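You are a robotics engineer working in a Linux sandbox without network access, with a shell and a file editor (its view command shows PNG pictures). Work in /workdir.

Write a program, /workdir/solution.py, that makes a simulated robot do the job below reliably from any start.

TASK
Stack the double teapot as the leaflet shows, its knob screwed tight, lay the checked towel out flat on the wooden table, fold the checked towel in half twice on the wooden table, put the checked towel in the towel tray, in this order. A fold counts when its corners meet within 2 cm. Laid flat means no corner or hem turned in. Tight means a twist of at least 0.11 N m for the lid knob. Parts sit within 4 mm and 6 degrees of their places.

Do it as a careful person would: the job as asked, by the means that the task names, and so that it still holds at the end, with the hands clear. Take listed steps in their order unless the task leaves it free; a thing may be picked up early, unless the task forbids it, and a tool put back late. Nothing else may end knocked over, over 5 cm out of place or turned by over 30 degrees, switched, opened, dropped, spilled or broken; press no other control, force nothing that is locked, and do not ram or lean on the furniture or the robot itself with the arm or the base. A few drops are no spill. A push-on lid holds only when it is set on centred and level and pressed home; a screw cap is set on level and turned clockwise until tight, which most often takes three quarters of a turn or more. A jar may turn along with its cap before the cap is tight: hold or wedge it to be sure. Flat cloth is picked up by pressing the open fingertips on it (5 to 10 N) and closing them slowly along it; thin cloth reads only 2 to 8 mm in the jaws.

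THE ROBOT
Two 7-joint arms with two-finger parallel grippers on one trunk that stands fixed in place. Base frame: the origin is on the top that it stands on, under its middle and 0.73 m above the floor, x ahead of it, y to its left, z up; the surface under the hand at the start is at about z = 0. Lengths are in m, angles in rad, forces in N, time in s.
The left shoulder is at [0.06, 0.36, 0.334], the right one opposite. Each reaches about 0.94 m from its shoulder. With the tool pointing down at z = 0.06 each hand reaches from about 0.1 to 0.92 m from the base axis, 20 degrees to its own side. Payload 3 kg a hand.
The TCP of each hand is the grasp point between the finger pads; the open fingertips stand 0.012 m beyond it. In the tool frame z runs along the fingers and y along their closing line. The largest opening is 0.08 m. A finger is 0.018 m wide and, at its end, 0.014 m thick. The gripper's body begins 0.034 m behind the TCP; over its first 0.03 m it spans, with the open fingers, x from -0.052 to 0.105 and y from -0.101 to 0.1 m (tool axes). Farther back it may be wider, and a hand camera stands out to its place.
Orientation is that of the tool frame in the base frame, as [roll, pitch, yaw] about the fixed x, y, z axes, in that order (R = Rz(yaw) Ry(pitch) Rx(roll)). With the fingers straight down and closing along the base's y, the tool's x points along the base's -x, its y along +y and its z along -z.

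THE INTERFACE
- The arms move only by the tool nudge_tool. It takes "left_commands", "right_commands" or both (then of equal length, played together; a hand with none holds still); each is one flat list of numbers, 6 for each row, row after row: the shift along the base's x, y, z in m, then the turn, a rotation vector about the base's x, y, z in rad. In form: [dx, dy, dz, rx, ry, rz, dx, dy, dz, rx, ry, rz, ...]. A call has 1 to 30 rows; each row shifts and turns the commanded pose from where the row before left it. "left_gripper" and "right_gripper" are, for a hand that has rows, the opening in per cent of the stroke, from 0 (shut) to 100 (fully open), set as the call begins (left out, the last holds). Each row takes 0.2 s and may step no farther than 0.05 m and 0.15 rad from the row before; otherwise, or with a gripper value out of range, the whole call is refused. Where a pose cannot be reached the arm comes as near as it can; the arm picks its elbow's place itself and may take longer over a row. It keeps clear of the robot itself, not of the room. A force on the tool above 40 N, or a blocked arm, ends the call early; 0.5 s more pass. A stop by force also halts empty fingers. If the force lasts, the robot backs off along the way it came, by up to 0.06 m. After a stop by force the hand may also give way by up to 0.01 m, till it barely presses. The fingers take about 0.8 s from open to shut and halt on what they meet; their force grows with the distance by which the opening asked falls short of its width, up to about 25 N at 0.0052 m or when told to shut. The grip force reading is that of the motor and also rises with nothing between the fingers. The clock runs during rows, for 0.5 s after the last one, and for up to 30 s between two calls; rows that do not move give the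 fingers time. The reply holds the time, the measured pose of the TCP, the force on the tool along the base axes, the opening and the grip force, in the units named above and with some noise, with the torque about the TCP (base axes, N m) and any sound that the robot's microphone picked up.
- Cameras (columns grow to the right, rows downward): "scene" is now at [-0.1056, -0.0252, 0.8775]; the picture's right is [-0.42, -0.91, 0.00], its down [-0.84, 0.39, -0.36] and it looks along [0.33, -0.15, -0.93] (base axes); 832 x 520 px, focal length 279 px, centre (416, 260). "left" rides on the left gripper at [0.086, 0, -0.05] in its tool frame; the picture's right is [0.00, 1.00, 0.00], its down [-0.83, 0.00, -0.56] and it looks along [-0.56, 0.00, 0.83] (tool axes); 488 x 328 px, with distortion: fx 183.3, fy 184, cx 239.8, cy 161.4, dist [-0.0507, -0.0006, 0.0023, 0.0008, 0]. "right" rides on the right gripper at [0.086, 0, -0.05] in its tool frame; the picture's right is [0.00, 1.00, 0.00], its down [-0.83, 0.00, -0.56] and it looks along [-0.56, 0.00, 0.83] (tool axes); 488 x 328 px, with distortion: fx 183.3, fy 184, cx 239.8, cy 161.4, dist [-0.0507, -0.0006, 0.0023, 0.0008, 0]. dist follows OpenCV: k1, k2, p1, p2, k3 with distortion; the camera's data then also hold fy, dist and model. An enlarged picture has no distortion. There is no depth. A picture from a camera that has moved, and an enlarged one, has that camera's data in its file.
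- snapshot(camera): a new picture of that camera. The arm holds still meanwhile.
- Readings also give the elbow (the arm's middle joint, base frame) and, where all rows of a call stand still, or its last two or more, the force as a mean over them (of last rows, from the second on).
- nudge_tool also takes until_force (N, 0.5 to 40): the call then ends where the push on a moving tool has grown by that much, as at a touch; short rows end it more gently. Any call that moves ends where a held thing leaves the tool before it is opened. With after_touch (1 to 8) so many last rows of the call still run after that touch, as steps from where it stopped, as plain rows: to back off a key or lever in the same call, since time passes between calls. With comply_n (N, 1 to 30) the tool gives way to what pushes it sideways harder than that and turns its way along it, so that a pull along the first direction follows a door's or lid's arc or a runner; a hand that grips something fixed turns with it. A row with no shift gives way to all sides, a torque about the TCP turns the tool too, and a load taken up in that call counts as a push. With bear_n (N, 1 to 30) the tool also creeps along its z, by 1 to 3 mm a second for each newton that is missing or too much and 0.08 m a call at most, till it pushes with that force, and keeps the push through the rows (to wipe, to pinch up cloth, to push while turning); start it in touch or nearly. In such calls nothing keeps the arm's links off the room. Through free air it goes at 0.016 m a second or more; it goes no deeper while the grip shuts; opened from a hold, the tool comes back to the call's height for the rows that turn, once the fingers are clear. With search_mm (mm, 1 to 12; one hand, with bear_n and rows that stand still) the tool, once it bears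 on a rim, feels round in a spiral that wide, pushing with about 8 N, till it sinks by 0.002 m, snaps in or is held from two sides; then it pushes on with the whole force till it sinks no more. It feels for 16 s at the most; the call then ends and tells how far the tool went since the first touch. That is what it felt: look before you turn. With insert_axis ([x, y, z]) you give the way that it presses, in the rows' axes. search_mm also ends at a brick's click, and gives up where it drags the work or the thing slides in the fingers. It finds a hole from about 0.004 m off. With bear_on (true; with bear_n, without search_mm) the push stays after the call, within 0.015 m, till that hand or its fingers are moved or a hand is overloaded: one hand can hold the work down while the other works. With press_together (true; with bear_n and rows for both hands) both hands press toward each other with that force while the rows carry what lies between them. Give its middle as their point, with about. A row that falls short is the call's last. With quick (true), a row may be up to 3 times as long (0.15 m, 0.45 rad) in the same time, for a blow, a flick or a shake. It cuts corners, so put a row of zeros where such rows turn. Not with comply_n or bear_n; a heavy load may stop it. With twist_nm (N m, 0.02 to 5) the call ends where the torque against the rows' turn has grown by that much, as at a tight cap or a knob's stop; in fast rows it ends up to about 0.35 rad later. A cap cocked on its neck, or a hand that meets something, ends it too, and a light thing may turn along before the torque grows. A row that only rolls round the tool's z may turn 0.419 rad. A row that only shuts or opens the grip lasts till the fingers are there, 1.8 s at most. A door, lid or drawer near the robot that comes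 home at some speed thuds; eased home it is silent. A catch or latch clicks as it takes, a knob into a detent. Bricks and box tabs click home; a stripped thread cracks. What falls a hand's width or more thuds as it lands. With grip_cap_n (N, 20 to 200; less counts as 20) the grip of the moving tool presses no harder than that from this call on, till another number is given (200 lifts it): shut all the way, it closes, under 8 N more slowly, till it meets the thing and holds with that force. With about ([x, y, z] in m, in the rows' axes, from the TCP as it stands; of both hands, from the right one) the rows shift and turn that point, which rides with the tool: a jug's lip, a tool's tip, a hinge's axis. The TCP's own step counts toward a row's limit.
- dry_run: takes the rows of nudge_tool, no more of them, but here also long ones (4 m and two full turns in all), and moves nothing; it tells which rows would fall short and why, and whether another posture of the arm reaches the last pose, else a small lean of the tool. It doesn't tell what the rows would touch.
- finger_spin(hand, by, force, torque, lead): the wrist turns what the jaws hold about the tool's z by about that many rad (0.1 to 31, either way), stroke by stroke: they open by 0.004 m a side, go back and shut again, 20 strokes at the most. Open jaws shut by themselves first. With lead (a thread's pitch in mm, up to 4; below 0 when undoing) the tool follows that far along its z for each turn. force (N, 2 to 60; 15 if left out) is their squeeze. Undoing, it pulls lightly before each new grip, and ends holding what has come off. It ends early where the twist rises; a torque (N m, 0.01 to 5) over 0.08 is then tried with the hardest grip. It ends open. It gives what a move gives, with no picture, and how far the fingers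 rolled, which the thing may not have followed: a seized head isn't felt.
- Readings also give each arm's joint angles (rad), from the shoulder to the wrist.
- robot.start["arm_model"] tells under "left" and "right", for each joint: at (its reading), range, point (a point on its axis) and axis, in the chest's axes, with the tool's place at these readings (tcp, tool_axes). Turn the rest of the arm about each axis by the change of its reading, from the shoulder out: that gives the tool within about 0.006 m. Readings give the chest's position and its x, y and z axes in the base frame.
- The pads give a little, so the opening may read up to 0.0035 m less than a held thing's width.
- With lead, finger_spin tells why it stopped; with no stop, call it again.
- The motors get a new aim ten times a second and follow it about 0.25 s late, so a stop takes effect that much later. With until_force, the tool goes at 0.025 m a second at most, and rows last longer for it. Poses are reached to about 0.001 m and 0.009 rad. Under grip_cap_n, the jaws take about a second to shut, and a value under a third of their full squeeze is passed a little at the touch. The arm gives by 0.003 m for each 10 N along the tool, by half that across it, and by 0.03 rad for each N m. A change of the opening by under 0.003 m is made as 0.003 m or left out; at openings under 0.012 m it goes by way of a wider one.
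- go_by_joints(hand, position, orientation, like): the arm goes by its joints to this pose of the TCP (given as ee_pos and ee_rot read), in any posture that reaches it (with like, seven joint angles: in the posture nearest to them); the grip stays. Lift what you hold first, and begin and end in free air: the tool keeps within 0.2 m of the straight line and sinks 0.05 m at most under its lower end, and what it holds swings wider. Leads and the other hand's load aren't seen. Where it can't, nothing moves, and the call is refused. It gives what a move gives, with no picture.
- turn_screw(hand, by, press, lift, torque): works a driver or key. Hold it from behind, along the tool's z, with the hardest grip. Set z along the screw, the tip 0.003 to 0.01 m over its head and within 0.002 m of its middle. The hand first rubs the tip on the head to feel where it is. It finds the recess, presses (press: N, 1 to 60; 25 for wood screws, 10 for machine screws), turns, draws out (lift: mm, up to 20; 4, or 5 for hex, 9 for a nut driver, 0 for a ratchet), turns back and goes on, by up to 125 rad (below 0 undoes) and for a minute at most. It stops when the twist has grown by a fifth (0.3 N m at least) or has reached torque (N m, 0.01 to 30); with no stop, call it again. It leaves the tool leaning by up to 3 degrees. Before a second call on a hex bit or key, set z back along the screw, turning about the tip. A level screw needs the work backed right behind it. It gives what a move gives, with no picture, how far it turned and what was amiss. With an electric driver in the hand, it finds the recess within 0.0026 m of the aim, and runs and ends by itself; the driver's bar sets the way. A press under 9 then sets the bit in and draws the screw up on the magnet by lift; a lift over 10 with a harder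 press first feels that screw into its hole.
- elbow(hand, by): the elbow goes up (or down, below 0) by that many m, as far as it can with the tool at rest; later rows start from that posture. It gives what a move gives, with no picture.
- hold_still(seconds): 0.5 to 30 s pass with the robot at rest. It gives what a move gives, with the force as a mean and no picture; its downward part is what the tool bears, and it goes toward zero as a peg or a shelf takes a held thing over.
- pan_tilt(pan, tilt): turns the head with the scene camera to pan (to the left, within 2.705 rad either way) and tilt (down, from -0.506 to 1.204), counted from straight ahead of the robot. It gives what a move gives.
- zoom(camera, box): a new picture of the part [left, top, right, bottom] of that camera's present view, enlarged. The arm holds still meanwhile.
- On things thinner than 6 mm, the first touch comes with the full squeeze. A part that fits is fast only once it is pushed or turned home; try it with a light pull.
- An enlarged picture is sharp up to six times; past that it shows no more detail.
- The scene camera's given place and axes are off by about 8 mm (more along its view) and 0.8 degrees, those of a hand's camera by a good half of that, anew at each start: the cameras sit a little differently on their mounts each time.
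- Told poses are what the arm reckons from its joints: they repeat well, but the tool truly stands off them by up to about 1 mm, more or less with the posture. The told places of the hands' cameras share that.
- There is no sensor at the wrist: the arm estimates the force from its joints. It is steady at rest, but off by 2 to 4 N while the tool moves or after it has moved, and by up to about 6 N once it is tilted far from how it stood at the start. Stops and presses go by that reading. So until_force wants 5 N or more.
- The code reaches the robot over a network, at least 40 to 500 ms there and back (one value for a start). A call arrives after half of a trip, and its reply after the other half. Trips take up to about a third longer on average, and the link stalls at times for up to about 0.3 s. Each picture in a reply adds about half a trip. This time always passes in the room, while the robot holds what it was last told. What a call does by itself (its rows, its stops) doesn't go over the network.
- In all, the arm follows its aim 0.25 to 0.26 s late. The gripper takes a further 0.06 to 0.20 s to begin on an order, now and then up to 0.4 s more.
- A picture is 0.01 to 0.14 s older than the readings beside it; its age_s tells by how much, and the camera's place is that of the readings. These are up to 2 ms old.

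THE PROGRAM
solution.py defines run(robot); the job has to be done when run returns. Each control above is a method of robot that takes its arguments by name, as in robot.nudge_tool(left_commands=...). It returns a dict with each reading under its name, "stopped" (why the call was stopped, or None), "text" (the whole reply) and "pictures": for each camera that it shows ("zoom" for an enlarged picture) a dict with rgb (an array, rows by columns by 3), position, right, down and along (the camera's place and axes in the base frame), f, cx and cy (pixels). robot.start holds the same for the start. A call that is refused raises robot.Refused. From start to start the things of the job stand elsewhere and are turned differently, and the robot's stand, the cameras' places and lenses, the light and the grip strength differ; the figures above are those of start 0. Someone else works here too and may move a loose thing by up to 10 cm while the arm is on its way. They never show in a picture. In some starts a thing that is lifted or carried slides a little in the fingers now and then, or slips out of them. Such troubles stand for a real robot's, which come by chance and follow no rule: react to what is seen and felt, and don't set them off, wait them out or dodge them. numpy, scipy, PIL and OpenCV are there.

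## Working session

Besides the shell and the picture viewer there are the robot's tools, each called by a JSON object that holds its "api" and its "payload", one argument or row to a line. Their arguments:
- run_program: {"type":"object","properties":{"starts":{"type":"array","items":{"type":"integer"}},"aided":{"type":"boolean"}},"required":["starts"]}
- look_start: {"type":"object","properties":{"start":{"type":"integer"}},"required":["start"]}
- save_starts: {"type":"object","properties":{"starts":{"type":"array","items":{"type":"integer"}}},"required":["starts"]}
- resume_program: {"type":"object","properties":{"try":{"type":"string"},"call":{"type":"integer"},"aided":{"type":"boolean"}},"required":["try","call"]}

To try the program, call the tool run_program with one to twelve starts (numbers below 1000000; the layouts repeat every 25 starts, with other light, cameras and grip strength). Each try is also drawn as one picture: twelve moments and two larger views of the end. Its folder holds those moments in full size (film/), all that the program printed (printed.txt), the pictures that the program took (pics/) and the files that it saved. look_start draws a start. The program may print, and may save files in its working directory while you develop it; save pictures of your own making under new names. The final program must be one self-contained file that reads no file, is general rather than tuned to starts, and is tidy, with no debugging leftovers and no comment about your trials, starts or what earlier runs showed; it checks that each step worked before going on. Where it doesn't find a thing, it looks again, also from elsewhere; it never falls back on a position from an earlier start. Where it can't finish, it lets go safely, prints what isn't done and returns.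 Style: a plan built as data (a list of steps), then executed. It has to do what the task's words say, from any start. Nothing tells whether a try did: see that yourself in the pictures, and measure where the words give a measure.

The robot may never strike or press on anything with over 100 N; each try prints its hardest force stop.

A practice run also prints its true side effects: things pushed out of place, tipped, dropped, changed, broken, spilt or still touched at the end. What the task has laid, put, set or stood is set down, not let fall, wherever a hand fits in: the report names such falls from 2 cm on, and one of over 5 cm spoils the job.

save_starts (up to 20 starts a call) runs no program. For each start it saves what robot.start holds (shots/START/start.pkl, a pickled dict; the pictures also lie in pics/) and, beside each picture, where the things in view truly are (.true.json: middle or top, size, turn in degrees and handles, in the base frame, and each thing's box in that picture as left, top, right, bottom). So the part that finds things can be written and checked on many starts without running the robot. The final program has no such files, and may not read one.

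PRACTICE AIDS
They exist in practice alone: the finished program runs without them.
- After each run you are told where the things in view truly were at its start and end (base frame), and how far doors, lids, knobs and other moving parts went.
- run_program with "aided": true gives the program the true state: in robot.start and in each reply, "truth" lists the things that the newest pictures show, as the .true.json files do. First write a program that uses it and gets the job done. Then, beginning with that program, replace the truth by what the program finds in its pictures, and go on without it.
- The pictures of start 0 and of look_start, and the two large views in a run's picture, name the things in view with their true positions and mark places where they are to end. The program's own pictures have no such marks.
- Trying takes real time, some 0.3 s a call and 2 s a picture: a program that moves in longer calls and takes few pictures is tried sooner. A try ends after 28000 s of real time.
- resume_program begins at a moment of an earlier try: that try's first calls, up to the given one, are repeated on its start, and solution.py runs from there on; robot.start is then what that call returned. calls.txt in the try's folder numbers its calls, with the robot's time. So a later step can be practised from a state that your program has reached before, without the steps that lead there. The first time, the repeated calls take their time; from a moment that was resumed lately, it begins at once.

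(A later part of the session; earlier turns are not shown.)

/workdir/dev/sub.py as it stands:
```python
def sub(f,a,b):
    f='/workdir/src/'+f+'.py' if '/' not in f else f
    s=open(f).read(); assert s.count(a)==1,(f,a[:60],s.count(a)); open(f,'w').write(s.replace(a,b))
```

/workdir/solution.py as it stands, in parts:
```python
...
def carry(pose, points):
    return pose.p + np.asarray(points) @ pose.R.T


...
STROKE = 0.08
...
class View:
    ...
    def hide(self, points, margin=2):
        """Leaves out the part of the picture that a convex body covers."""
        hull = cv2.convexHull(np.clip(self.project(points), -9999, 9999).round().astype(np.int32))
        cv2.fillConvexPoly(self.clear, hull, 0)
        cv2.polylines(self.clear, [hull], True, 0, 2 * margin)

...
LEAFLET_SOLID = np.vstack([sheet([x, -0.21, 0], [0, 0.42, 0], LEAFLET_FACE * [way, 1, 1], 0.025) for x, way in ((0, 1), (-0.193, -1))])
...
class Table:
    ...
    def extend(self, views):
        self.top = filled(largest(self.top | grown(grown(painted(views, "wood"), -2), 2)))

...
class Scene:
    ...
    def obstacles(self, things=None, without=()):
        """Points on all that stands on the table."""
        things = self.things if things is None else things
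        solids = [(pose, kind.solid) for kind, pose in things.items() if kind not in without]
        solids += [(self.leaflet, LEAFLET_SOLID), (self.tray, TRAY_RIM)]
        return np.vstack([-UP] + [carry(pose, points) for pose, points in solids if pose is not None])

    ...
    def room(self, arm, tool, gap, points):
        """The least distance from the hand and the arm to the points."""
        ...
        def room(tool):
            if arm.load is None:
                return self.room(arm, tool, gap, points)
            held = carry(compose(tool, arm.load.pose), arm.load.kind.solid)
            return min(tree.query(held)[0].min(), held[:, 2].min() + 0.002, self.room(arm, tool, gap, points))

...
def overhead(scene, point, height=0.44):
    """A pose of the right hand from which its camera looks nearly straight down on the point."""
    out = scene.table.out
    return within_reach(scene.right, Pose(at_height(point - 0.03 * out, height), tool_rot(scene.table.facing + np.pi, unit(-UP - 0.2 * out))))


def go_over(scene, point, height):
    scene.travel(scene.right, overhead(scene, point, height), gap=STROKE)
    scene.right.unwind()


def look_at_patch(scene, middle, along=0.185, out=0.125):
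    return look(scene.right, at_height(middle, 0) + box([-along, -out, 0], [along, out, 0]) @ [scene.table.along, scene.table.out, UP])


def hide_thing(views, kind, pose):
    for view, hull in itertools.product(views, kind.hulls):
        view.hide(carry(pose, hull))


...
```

```bash
cd /workdir && cat src/l_cloth.py src/m_towel.py
```

```text
# ---------------------------------------------------------------- handling cloth

TIPS, PINCH = 0.012, 0.05
CLOTH_GAP = 0.0012
OVERHANG, EDGE_LEAN = 0.025, 34


def grip_at(point, camera, lean=0.0):
    """The hand with its fingertips on a point of the table, its camera on the given side and its fingers leaning that way."""
    pointing = leaning(camera, lean)
    return Pose(at_height(point, 0.002 + 0.008 * np.sin(lean)) - TIPS * pointing, tool_rot(bearing(camera), pointing))


def workable(scene, arm, grip, points):
    poses = [grip, within_reach(arm, shifted(grip, UP * 0.05))]
    return arm.reaches(grip) and scene.headroom(grip, PINCH)[0] > -0.004 and all(scene.room(arm, pose, PINCH, points) > 0.008 for pose in poses)


def persist(action, *arguments, **options):
    """Repeats a move that a jolt of force on the cloth has cut short."""
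    for _ in range(2):
        try:
            return action(*arguments, **options)
        except Trouble:
            continue
    return action(*arguments, **options)


def approach(scene, grips, gap=PINCH):
    """Brings the hands over their grips, and checks that the towel still lies there as it was seen."""
    above = {arm: within_reach(arm, shifted(grip, UP * 0.05)) for arm, grip in grips.items()}
    if scene.left in grips:
        give_way(scene)
        scene.travel(scene.left, drawn_in(scene.left, above[scene.left]), gap=gap)
    for arm in sorted(grips, key=lambda arm: arm is scene.left):
        scene.travel(arm, above[arm], gap=gap)
    if not scene.outline.still_lies(scene.right, grips[scene.right].p):
        raise Trouble("the towel is no longer where it was")
    scene.rig.follow({arm: [shifted(grip, UP * 0.025)] for arm, grip in grips.items()})


def press_on(arm, grip, layers=1):
    """Lowers the fingertips till they bear on the cloth."""
    def lower(force):
        drop = arm.pose.p[2] - grip.p[2] + 0.007
        arm.nudge(-UP * drop, int(drop / 0.003) + 1, until_force=force)

    for force in (5, 6, 7, 8, 10):
        persist(lower, force)
        if arm.pose.p[2] < grip.p[2] + 0.002 + 0.002 * layers:
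            return
    raise Trouble("the fingers met something above the towel")


def pinch(scene, grips):
    """Presses the open fingertips on the cloth, closes them all at once and checks that each hand has some; a hand that missed presses harder."""
    empty = sorted(grips, key=lambda arm: arm is scene.left)
    for depth in (0.001, 0.0017, 0.0024, 0.003):
        for arm in empty:
            if arm.gap < CLOTH_GAP:
                arm.set_gap(PINCH)
            press_on(arm, grips[arm])
            for share in (1, 1, 0.7, 0.4):
                with contextlib.suppress(Trouble):
                    arm.nudge(-UP * depth * share)
                    break
        persist(scene.rig.play, {arm: [np.r_[-UP * 0.0004, 0, 0, 0]] + [np.zeros(6)] * 4 for arm in empty}, gap=0)
        scene.rig.play({arm: [np.r_[UP * 0.006, 0, 0, 0]] * 2 for arm in empty})
        empty = [arm for arm in empty if arm.gap < CLOTH_GAP]
        if not empty:
            break
    check_held(grips)


def towing(tips, way, lean):
    """The hand with its fingertips at a point, its camera to the right of the way and its fingers trailing by some degrees."""
    pointing = leaning(-way, rad(lean))
    return Pose(tips - TIPS * pointing, tool_rot(bearing(way) - np.pi / 2, pointing))


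def tow(arm, *stops, speed=0.08):
    arm.go(*(towing(*stop) for stop in stops), speed=speed)
    check_held([arm])


def take_overhang(scene, point, layers):
    """Takes a side that juts out over the table's edge by its faces: one finger goes under it and tips it up against the other."""
    table, arm, top = scene.table, scene.right, 0.003 + 0.0015 * layers

    def hand(beyond, height, gap):
        shut = towing(at_height(table.at_edge(point, beyond), height), table.out, EDGE_LEAN)
        return shifted(shut, -shut.R[:, 1] * np.sign(shut.R[:, 1] @ table.out) * gap / 2)

    approach(scene, {arm: hand(0.048, top - 0.03, STROKE)}, STROKE)
    arm.go(hand(0.048, top - 0.04, STROKE), hand(0.012, top - 0.04, STROKE), speed=0.06)
    for beyond, height, gap in ((0.012, top - 0.024, 0.062), (0.008, top - 0.01, 0.044), (0, top, 0.028), (-0.002, top, 0.014), (-0.002, top, 0)):
        persist(arm.go, hand(beyond, height, gap), speed=0.06, gap=gap)
    arm.nudge(UP * 0.004, 1, rest=2)
    check_held([arm])
    return at_height(table.at_edge(point, -0.002), 0)


def let_fall_forward(scene, way):
    """Opens the right hand's front finger, so that the held end lies down, and lifts the hand."""
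    persist(scene.right.nudge, 0.024 * way + 0.004 * UP, 3, rest=1, gap=PINCH)
    lift(scene, [scene.right])


def check_held(arms):
    if not all(CLOTH_GAP <= arm.gap < 0.02 for arm in arms):
        raise Trouble("the towel is not between the fingers")


def lift(scene, arms, **options):
    scene.rig.follow({arm: [within_reach(arm, shifted(arm.pose, UP * 0.05))] for arm in arms}, speed=0.1, **options)


def let_lie(scene, arms, gap, way=0 * UP):
    """Opens the fingers and lifts them off the cloth; with a way, only the finger on that side moves."""
    shifts = {arm: arm.pose.R[:, 1] * np.sign(arm.pose.R[:, 1] @ way) * gap / 2 for arm in arms}
    persist(scene.rig.play, {arm: [np.r_[shift / 3, 0, 0, 0]] * 3 + [np.zeros(6)] for arm, shift in shifts.items()}, gap=gap)
    lift(scene, arms)


def put_down(scene):
    """Lays down whatever the fingers still have of the towel, so that it trails behind them."""
    table, arms = scene.table, [arm for arm in scene.arms if arm.load is None and CLOTH_GAP <= arm.gap < 0.014]
    if arms:
        run = max(min(min(table.edge - 0.05 - arm.pose.p @ table.out, arm.pose.p[2] - 0.04) for arm in arms), 0)
        goals = {arm: Pose(at_height(arm.pose.p + run * table.out, min(arm.pose.p[2], 0.04)), swing(arm.pose.R[:, 1], level(arm.pose.R[:, 1])) @ arm.pose.R)
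                 for arm in arms}
        scene.rig.follow({arm: [within_reach(arm, goal)] for arm, goal in goals.items()}, speed=0.1)
        let_lie(scene, arms, PINCH)


def slide(scene, path, gap=PINCH, layers=2):
    """Slides the cloth along a path under the right hand's fingertips."""
    arm = scene.right
    approach(scene, {arm: path[0]}, gap)
    press_on(arm, path[0], layers)
    height = arm.pose.p[2] - 0.0005
    for goal in path[1:]:
        persist(arm.go, Pose(at_height(goal.p, height), goal.R), speed=0.05)
    lift(scene, [arm])


def smooth(scene, hold, stops):
    """Strokes over the cloth with shut fingers, from the first stop on."""
    scene.rig.follow(hold.paths(stops[:1]), gap=0)
    persist(scene.rig.follow, hold.paths(stops[1:]), speed=0.05)
    lift(scene, hold.hands, gap=PINCH)


class Hold:
    """The hands that hold the towel, moved as one; way is the level direction in which they will lay it down."""

    def __init__(self, scene, arms, way=None, slack=0.0):
        self.rig, self.middle = scene.rig, np.mean([arm.pose.p for arm in arms], axis=0)
        self.way = np.cross(UP, level(arms[1].pose.p - arms[0].pose.p)) if way is None else way
        frame = inverse(self.frame(self.middle, self.way, 0))
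        self.hands = {arm: compose(frame, shifted(arm.pose, slack / 2 * unit(self.middle - arm.pose.p))) for arm in arms}

    @staticmethod
    def frame(middle, way, lean):
        return Pose(middle, turned(bearing(way)) @ turn([0, rad(lean), 0]))

    def poses(self, middle, way, lean=0):
        """The hands' poses; with a lean, in degrees, their fingers trail behind."""
        return {arm: compose(self.frame(middle, way, lean), own) for arm, own in self.hands.items()}

    def reaches(self, *stop):
        return all(arm.reaches(pose) for arm, pose in self.poses(*stop).items())

    def paths(self, stops):
        return {arm: [self.poses(*stop)[arm] for stop in stops] for arm in self.hands}

    def move(self, *stops, speed=0.12):
        self.rig.follow(self.paths(stops), speed=speed)
        check_held(self.hands)

    def drape(self, *choices, speed=0.08):
        """Lays the hanging cloth out along the first list of stops that the arms can follow, and gives that list."""
        for stops in choices:
            if self.reaches(*stops[0]) and self.rig.allows(self.paths(stops)):
                self.move(stops[0])
                self.move(*stops[1:3], speed=speed)
                self.move(*stops[3:], speed=0.04)
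                return stops
        raise Trouble("the arms have no room to lay the towel out")


def touch_down(end, way, length, drag, lean):
    """Two stops from which hanging cloth touches down and is dragged so that its lower end trails."""
    top = at_height(end - (length + drag) * way, length + 0.02)
    return [(top, way, lean), (top + (drag + 0.03) * way - 0.05 * UP, way, lean)]
# ---------------------------------------------------------------- the towel

HEM_INSETS = 0.016, 0.024
WING = 0.071
# The cloth creases most surely on its middle line when the fingers close this far to the right of it.
CREASE_ASIDE = 0.0022
Form = namedtuple("Form", "name width depth slack bluntness")
SPREAD = Form("lying flat", SHORT, LONG, 0.016, 0.016)
HALVED = Form("neatly folded once", SHORT / 2, LONG + 0.004, 0.032, 0.03)
QUARTERED = Form("neatly folded twice", 0.15, 0.2, 0.04, 0.03)


def lane_ends(scene):
    """How far along the table the free lane between the tray and the teapot begins and ends."""
    along = scene.table.along
    last = scene.things[KETTLE].p @ along - KETTLE.radius
    return last - 0.41 if scene.tray is None else (carry(scene.tray, TRAY_RIM) @ along).max(), last


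def lane(scene):
    first, last = lane_ends(scene)
    return min((first + last - 0.011) / 2, last - 0.216)


def in_lane(scene, back, height):
    """The point of the lane that is so far back from the table's edge."""
    return lane(scene) * scene.table.along + (scene.table.edge - back) * scene.table.out + UP * height


def look_at_towel(scene, reach=0.25):
    scene.outline = see_towel(scene, reach)
    return scene.outline.quadrangle(scene.table.along)


def lies(scene, form):
    """Whether the towel, as last seen, has this form."""
    corners = scene.outline.quadrangle(scene.table.along)
    sides, wanted = sides_of(corners), np.array([form.width, form.depth] * 2)
    errors = sides / np.clip(np.median(sides / wanted), 0.99, 1.03) - wanted
    return (-form.slack < errors.min() and errors.max() < 2 * form.slack
            and scene.outline.misfit(corners) < 0.03 and max(map(scene.outline.blunt, corners)) < form.bluntness)


def expect(scene, form):
    """The corners of the towel, which an earlier step should have given this form."""
    if scene.outline is None:
        look_at_towel(scene)
    if not lies(scene, form):
        raise Undone("the towel is not " + form.name)
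    return scene.outline.quadrangle(scene.table.along)


def confirm(scene, form):
    corners = look_at_towel(scene, 0.07 + form.depth * 0.45)
    if not lies(scene, form):
        raise Trouble("the towel is not " + form.name)
    return corners


def hem_axes(ends, side):
    """At the hem's left (0) or right (1) corner: the direction out along the hem, and that into the towel."""
    return level(ends[side] - ends[1 - side]), np.cross(level(ends[1] - ends[0]), UP)


def hem_grip(scene, side, ends, points, askew=(0, 15, -15, 30, 45)):
    """A grip across the hem near one of its corners, or None if that side's hand cannot work there."""
    outward, inward = hem_axes(ends, side)
    options = (grip_at(ends[side] + 0.015 * inward - HEM_INSETS[side] * outward, turned(rad(angle) * (1 - 2 * side)) @ outward, rad(lean))
               for angle in askew for lean in (0, 8)[:side + 1])
    return next((grip for grip in options if workable(scene, scene.arms[side], grip, points)), None)


def shift_hem(scene, ends, points):
    """Swings the hem by its left corner and draws it along, till both hands can take it; gives the corners' new places."""
    outward, inward = hem_axes(ends, 0)
    presses = [grip_at(ends[0] + 0.045 * inward - 0.03 * outward, camera) for camera in (outward, -outward)]
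    for angle, pull in sorted(itertools.product(rad(np.arange(-20, 81, 5)), np.arange(0, 0.16, 0.02)), key=lambda move: 0.3 * abs(move[0]) + move[1]):
        def moved(pose, length):
            return Pose(ends[1] + (pose.p + length * outward - ends[1]) @ turned(angle).T, turned(angle) @ pose.R)

        places = [moved(Pose(ends, np.eye(3)), pull - spare).p for spare in (0, 0.02)]
        if places[0][0] @ scene.table.out < scene.table.edge - 0.015 and all(
                hem_grip(scene, side, place, points, (0, 15)) for place in places for side in (0, 1)):
            for press in presses:
                path = [press, moved(press, 0), moved(press, pull)]
                if all(workable(scene, scene.right, pose, points) for pose in path):
                    slide(scene, path)
                    return places[0]
    raise Trouble("the towel's hem is out of reach")


def take_hem(scene):
    """Takes a short side of the towel by its corners."""
    table, outline, points = scene.table, scene.outline, scene.obstacles()
    hems = [outline.quadrangle(table.along)[[3, 2]]] if outline.area > 0.9 * LONG * SHORT else []
    hems += sorted(outline.hems(), key=lambda ends: (ends[1] - ends[0]) @ table.out)
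    hems = [ends for ends in hems if level(ends[1] - ends[0]) @ (table.along - table.out) > 0.4]
    if not hems:
        raise Trouble("no short side of the towel lies open")
    ends = hems[0]
    for _ in range(4):
        grips = [hem_grip(scene, side, ends, points) for side in (0, 1)]
        if None not in grips:
            approach(scene, dict(zip(scene.arms, grips)))
            return pinch(scene, dict(zip(scene.arms, grips)))
        ends = shift_hem(scene, ends, points)
        look_at_towel(scene)
        ends = np.array([scene.outline.corner_near(end) for end in ends])
    raise Trouble("the towel's hem is out of reach")


def lay_flat(scene):
    """Hangs the towel from a short side, lays it out toward the table's edge and pats down what the fingers have creased."""
    table, arms = scene.table, scene.arms
    if scene.towel is None:
        scene.towel = in_lane(scene, 0.2, 0)
    look_at_towel(scene)
    if lies(scene, SPREAD):
        return
    take_hem(scene)
    hold = Hold(scene, arms, slack=0.002)
    halfway = unit(hold.way + table.out)
    aside = (HEM_INSETS[0] - HEM_INSETS[1]) / 2 * table.along
    hold.move((in_lane(scene, 0.13, 0.2) + aside, halfway), (in_lane(scene, 0.06, 0.41) + aside, table.out, 10), speed=0.15)
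    end = in_lane(scene, 0.063, 0.019) + aside
    last = [(at_height(end - 0.005 * table.out, 0.05), table.out, -15), (end, table.out, -15)]
    hold.drape(*(touch_down(end, table.out, LONG - 0.015, drag, lean) + last for drag in (0.015, 0, -0.015) for lean in (35, 45, 55, 65)), speed=0.12)
    let_lie(scene, arms, PINCH, table.out)
    smooth(scene, hold, [(at_height(end + ahead * table.out, TIPS + up), table.out) for ahead, up in ((0, 0.035), (0.005, 0.003), (0.025, 0.003))])
    scene.towel = in_lane(scene, 0.22, 0)
    confirm(scene, SPREAD)


def square_up(scene):
    """Stretches the flat towel along the diagonal that hanging shortens, so that its corners will meet in the fold."""
    corners = expect(scene, SPREAD)
    way = level(corners[2] - corners[0])
    stretch = np.clip(0.02 + (norm(corners[3] - corners[1]) - norm(corners[2] - corners[0])) / 2, 0, 0.03)
    grips = {scene.left: grip_at(corners[0] + 0.075 * way, way), scene.right: grip_at(corners[2] - 0.075 * way, -way)}
    approach(scene, grips, 0)
    for arm, grip in grips.items():
        press_on(arm, grip)
    with contextlib.suppress(Trouble):
        scene.rig.play({arm: [np.r_[side * way * stretch / 12 - UP * 0.0001, 0, 0, 0]] * 6 for arm, side in zip(scene.arms, (-1, 1))})
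    lift(scene, scene.arms)
    confirm(scene, SPREAD)


def crease_end(outline, hem, inward):
    """About where the towel's long middle line is, just inside one of its short hems."""
    middle = outline.flanks(hem + 0.045 * inward, inward).mean(0)
    return outline.flanks(middle, np.cross(inward, UP))[0] + 0.017 * inward


def pinch_middle_line(scene, corners):
    """Pinches both ends of the towel's long middle line, following the stripes to them; gives the way from one to the other."""
    outline, hems = scene.outline, (corners[:2].mean(0), corners[2:].mean(0))
    axis = level(hems[1] - hems[0])
    across = np.cross(axis, UP)
    middle = sum(stripe_phase(outline.view, outline.flanks(point, axis).mean(0), across) for point in np.linspace(*hems, 21)[3:-3])

    def aimed(view, point):
        return point + (CREASE_ASIDE - STRIPES * np.angle(stripe_phase(view, point, across) / middle) / (2 * np.pi)) * across

    near, far = (aimed(outline.view, crease_end(outline, hem, way * axis)) for hem, way in zip(hems, (1, -1)))
    axis = level(far - near)
    grips = {scene.right: grip_at(far, -axis), scene.left: grip_at(near, axis)}
    approach(scene, grips)
    grips[scene.right] = grip_at(aimed(look(scene.right, ball(far, 0.06)), far), -axis)
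    scene.right.go(shifted(grips[scene.right], UP * 0.025))
    pinch(scene, grips)
    return far - near


def fold_once(scene):
    """Lifts the flat towel at two points of its long middle line and lays it down doubled, its crease toward the tray."""
    table, arms = scene.table, scene.arms
    crease = pinch_middle_line(scene, expect(scene, SPREAD))
    hold = Hold(scene, arms, np.cross(UP, level(crease)))
    hold.move((at_height(hold.middle + 0.03 * table.out, 0.17), hold.way), speed=0.1)

    def stops(angle, back, lean):
        way = turned(rad(angle)) @ -table.along
        end = in_lane(scene, back + norm(crease) / 2, 0.018) + (0.05 + 0.001 * abs(angle)) * way
        return touch_down(end, way, SHORT / 2, 0.04, lean) + [(end - back * way + up * UP, way, 20) for back, up in ((0.03, 0.027), (0.02, 0), (0, 0))]

    end, way, lean = hold.drape(*(stops(*choice) for choice in itertools.product((0, 10, -10, 20), (0.04, 0.015), (20, 30, 40))))[-1]
    persist(scene.rig.play, {arm: [np.r_[UP * 0.002, 0, 0, 0]] * 4 for arm in arms}, gap=0.04)
    scene.rig.follow(hold.paths([(end + 0.05 * UP, way, lean), (end + 0.1 * UP, way, lean)]), speed=0.12)
    scene.towel = in_lane(scene, 0.21, 0)
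    confirm(scene, HALVED)


def jut_out(scene, form, layers):
    """Slides the folded towel till its far side is just over the table's edge; gives that side's right and left end."""
    table, out, corners = scene.table, scene.table.out, expect(scene, form)
    for _ in range(5):
        middle, outward = corners.mean(0), level(corners[2] + corners[3] - corners[0] - corners[1])
        far = scene.outline.flanks(middle, np.cross(UP, outward))[0]
        ready = far @ out < table.edge and angle_between(outward, out) < rad(5)
        aside = np.clip(far @ table.along - lane(scene), -0.02, 0.02) * table.along
        goal = Pose(in_lane(scene, -OVERHANG if ready else 0.03, 0) + aside, swing(outward, out))
        lead = 0.11 if ready or far @ out < goal.p @ out else form.depth - 0.09
        press = grip_at(far - lead * outward, np.cross(outward, UP))
        slide(scene, [press, compose(goal, shifted(press, -far))], STROKE, layers)
        scene.towel = expected = carry(goal, middle - far)
        corners = look_at_towel(scene, 0.07 + form.depth * 0.45)
        if ready and norm(corners.mean(0) - expected) < 0.02:
            return scene.outline.flanks(goal.p - 0.04 * out, out) + 0.04 * out
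    raise Trouble("the towel does not lie at the table's edge")


def fold_twice(scene):
    """Takes the doubled towel's far end at the table's edge and lays it over on the near end."""
    arm, out, along = scene.right, scene.table.out, scene.table.along
    ends = jut_out(scene, HALVED, 2)
    tips = take_overhang(scene, ends[0] - WING * along, 2)
    tow(arm, *((at_height(tips - back * out, height), out, lean)
               for back, height, lean in ((-0.005, 0.08, 30), (-0.005, 0.2, 10), (0.06, 0.165, 0), (0.12, 0.125, -4))))
    corner = corner_in_view(scene, tips + WING * along - 0.24 * out, along - out)
    end = at_height(corner + 0.036 * out - (WING - 0.006) * along, 0.014)
    tow(arm, (end + 0.042 * out + 0.046 * UP, out, -8))
    tow(arm, (end + 0.012 * out + 0.016 * UP, out, -8), (end, out, -8), speed=0.04)
    let_fall_forward(scene, -out)
    scene.towel = at_height(end + 0.08 * out, 0)
    confirm(scene, QUARTERED)


def look_at_tray(scene, along=0.12, out=0.03):
    table = scene.table
    expected = in_lane(scene, 0.2, 0) - 0.31 * table.along if scene.tray is None else scene.tray.p
    park_left(scene)
    go_over(scene, expected + along * table.along + out * table.out, 0.42)
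    return look_at_patch(scene, expected, 0.26, 0.26)


def find_the_tray(scene):
    """Measures the tray's place from above."""
    for along, out in ((0.12, 0.03), (0.2, 0.06), (0.2, -0.08)):
        tray = find_tray([look_at_tray(scene, along, out)])
        if tray is not None:
            scene.tray = tray
            return
    raise Trouble("the tray is not in view")


def way_into_tray(scene):
    """The stops by which the right hand can lay the hanging packet lengthwise in the tray."""
    axis = scene.tray.R[:, 1] * np.sign(scene.tray.R[:, 1] @ scene.table.out)
    for aside, ahead in itertools.product((-0.005, 0.008, 0.02, 0.03), (0, -0.015, 0.015)):
        end = at_height(scene.tray.p + (0.07 + ahead) * axis + aside * np.cross(axis, UP), 0)
        stops = [(end - back * axis + height * UP, axis, lean)
                 for back, height, lean in ((0.175, 0.235, 10), (0.175, 0.195, 15), (0.14, 0.145, 20), (0.03, 0.05, 25), (0, 0.02, 25))]
        if scene.rig.allows({scene.right: [towing(*stop) for stop in stops]}):
            return stops
    raise Trouble("the arm has no room over the tray")


def turn_about(scene):
    """Turns the folded towel's hems to the table's edge, with one fingertip pinning its corners together."""
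    arm, corners = scene.right, expect(scene, QUARTERED)
    middle, outward = corners.mean(0), level(corners[2] + corners[3] - corners[0] - corners[1])
    pin = corners[1] + 0.02 * (outward + np.cross(UP, outward))
    toward, goal, paths = level(middle - pin), in_lane(scene, 0.15, 0), []
    for side in (1, -1):
        press = grip_at(pin + STROKE / 2 * toward, side * np.cross(toward, UP))
        angle = rad(187) + wrap(scene.table.facing - bearing(outward))
        paths.append([compose(Pose(middle + u * (goal - middle), turned(u * angle)), shifted(press, -middle)) for u in np.linspace(0, 1, 7)])
    slide(scene, min(paths, key=lambda path: max(abs(arm.roll(pose)) for pose in path)), STROKE, 4)
    scene.towel = goal
    confirm(scene, QUARTERED)


def beyond_tray(scene, points):
    """How far the farthest of the points is outside the tray's rim."""
    return (np.abs(carry(inverse(scene.tray), points)[..., :2]) - TRAY_HALF).max()


def check_in_tray(scene):
    if beyond_tray(scene, scene.outline.points) > 0.025:
        raise Trouble("the towel is not wholly in the tray")


def put_in_tray(scene):
    """Takes the folded towel by all its hems, close to the corners, and lays it in the tray."""
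    arm, out = scene.right, scene.table.out
    find_the_tray(scene)
    look_at_towel(scene, 0.16)
    if beyond_tray(scene, scene.outline.middle) < 0.02:
        return check_in_tray(scene)
    ends = jut_out(scene, QUARTERED, 4)
    tips = take_overhang(scene, ends[1] + 0.06 * unit(ends[0] - ends[1]), 4)
    tow(arm, (at_height(tips - 0.02 * out, 0.1), out, 25), (at_height(tips - 0.08 * out, 0.235), out, 10))
    stops = way_into_tray(scene)
    tow(arm, stops[0])
    tow(arm, *stops[1:], speed=0.05)
    let_fall_forward(scene, stops[-1][1])
    scene.towel = scene.tray.p
    scene.outline = Outline(scene.table, look_at_tray(scene), scene.tray.p, 0.2)
    check_in_tray(scene)
```

```bash
cd /workdir && wc -l runs/181_start210/calls.txt; sed -n '1,3p' runs/181_start210/calls.txt | cut -c1-300; awk 'NR>95' runs/181_start210/calls.txt | cut -c1-150 | head -90; cat src/c_view.py | sed -n 1,159p | grep -n "def hide" -A14
```

```text
259 runs/181_start210/calls.txt
1 5.8 s nudge_tool
2 8.7 s go_by_joints
3 8.9 s zoom
96 179.1 s nudge_tool
97 180.6 s nudge_tool
98 181.5 s nudge_tool
99 183.0 s nudge_tool
100 185.5 s nudge_tool
101 185.7 s zoom
102 191.1 s nudge_tool
103 191.3 s zoom
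104 192.5 s nudge_tool
105 192.7 s zoom
106 196.8 s nudge_tool
107 197.2 s zoom
108 198.4 s nudge_tool
109 198.6 s zoom
110 204.4 s nudge_tool
111 204.6 s zoom
112 211.3 s nudge_tool
113 211.5 s zoom
114 213.5 s nudge_tool
115 213.7 s zoom
116 216.9 s zoom
117 218.2 s nudge_tool
118 218.3 s zoom
119 223.2 s nudge_tool
120 225.6 s go_by_joints
121 225.8 s zoom
122 231.8 s nudge_tool
123 232.0 s zoom
124 233.6 s nudge_tool
125 233.8 s zoom
126 239.9 s nudge_tool
127 240.1 s zoom
128 241.5 s nudge_tool
129 241.7 s zoom
130 248.7 s nudge_tool
131 248.8 s zoom
132 255.3 s nudge_tool
133 255.5 s zoom
134 257.1 s nudge_tool
135 257.2 s zoom
136 260.6 s zoom
137 262.3 s nudge_tool
138 262.5 s zoom
139 270.6 s nudge_tool
140 270.8 s zoom
141 278.6 s nudge_tool
142 278.8 s zoom
143 280.3 s nudge_tool
144 280.4 s zoom
145 284.7 s nudge_tool
146 284.9 s zoom
147 286.4 s nudge_tool
148 286.5 s zoom
149 291.2 s nudge_tool
150 291.4 s zoom
151 297.1 s nudge_tool
152 297.2 s zoom
153 300.0 s nudge_tool
154 300.2 s zoom
155 309.5 s nudge_tool
156 309.6 s zoom
157 310.9 s nudge_tool
158 311.1 s zoom
159 319.4 s nudge_tool
160 321.4 s go_by_joints
161 321.6 s zoom
162 328.4 s nudge_tool
163 328.6 s zoom
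164 330.3 s nudge_tool
165 330.5 s zoom
166 334.4 s nudge_tool
167 334.6 s zoom
168 336.3 s nudge_tool
169 336.4 s zoom
170 339.9 s nudge_tool
171 341.4 s nudge_tool
172 342.4 s nudge_tool
173 343.8 s nudge_tool
174 346.6 s nudge_tool
175 346.8 s zoom
176 353.4 s nudge_tool
177 354.3 s nudge_tool
178 356.5 s nudge_tool
179 358.6 s nudge_tool
180 358.8 s zoom
181 364.9 s nudge_tool
182 365.8 s nudge_tool
183 368.3 s nudge_tool
184 370.7 s nudge_tool
185 370.8 s zoom
95:    def hide(self, points, margin=2):
96-        """Leaves out the part of the picture that a convex body covers."""
97-        hull = cv2.convexHull(np.clip(self.project(points), -9999, 9999).round().astype(np.int32))
98-        cv2.fillConvexPoly(self.clear, hull, 0)
99-        cv2.polylines(self.clear, [hull], True, 0, 2 * margin)
100-
101-    def paint(self, colour, points):
102-        """At which of the points a colour shows."""
103-        return sample(self.colours[colour] * self.clear, self.project(points)) > 0.5
104-
105-    def edge(self, dx, dy, normals):
106-        """From 0 to 1: how clearly slopes make an edge across the normals."""
107-        across = ((dx * normals[..., :1] + dy * normals[..., 1:]) ** 2).mean(-1)
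108-        total = (dx ** 2 + dy ** 2).mean(-1) + 1e-9
109-        return (across / total) ** 4 * across / (across + 0.035 ** 2), np.sqrt(across)
```

```bash
cd /workdir && python - <<'E'
import sys; sys.path.insert(0,'/workdir/dev')
from sub import sub
sub('h_survey', '''        if place is not None:
            go_over(scene, place, 0.36)
            views = [look_at_patch(scene, place, 0.21, 0.15)]
            scene.table.extend(views)
            for other, pose in scene.things.items():
                hide_thing(views, other, pose)
        for score''', '''        if place is not None:
            if scene.room(scene.right, overhead(scene, place, 0.36), STROKE, scene.obstacles()) < 0.02:
                continue
            go_over(scene, place, 0.36)
            views = [look_at_patch(scene, place, 0.21, 0.15)]
            scene.table.extend(views)
            for other, pose in scene.things.items():
                hide_thing(views, other, pose)
            if scene.leaflet is not None:
                views[0].hide(carry(scene.leaflet, LEAFLET_SOLID))
        for score''')
E
./mk && awk 'length>160' solution.py | cut -c1-200
```

```text
        mask = near & (view.paint("lit", points) | (view.paint("cloth", points) | view.paint("pale", points)) & on_table) & (2 * whiteness > 1 + glare / (weight + 1e-4))
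```

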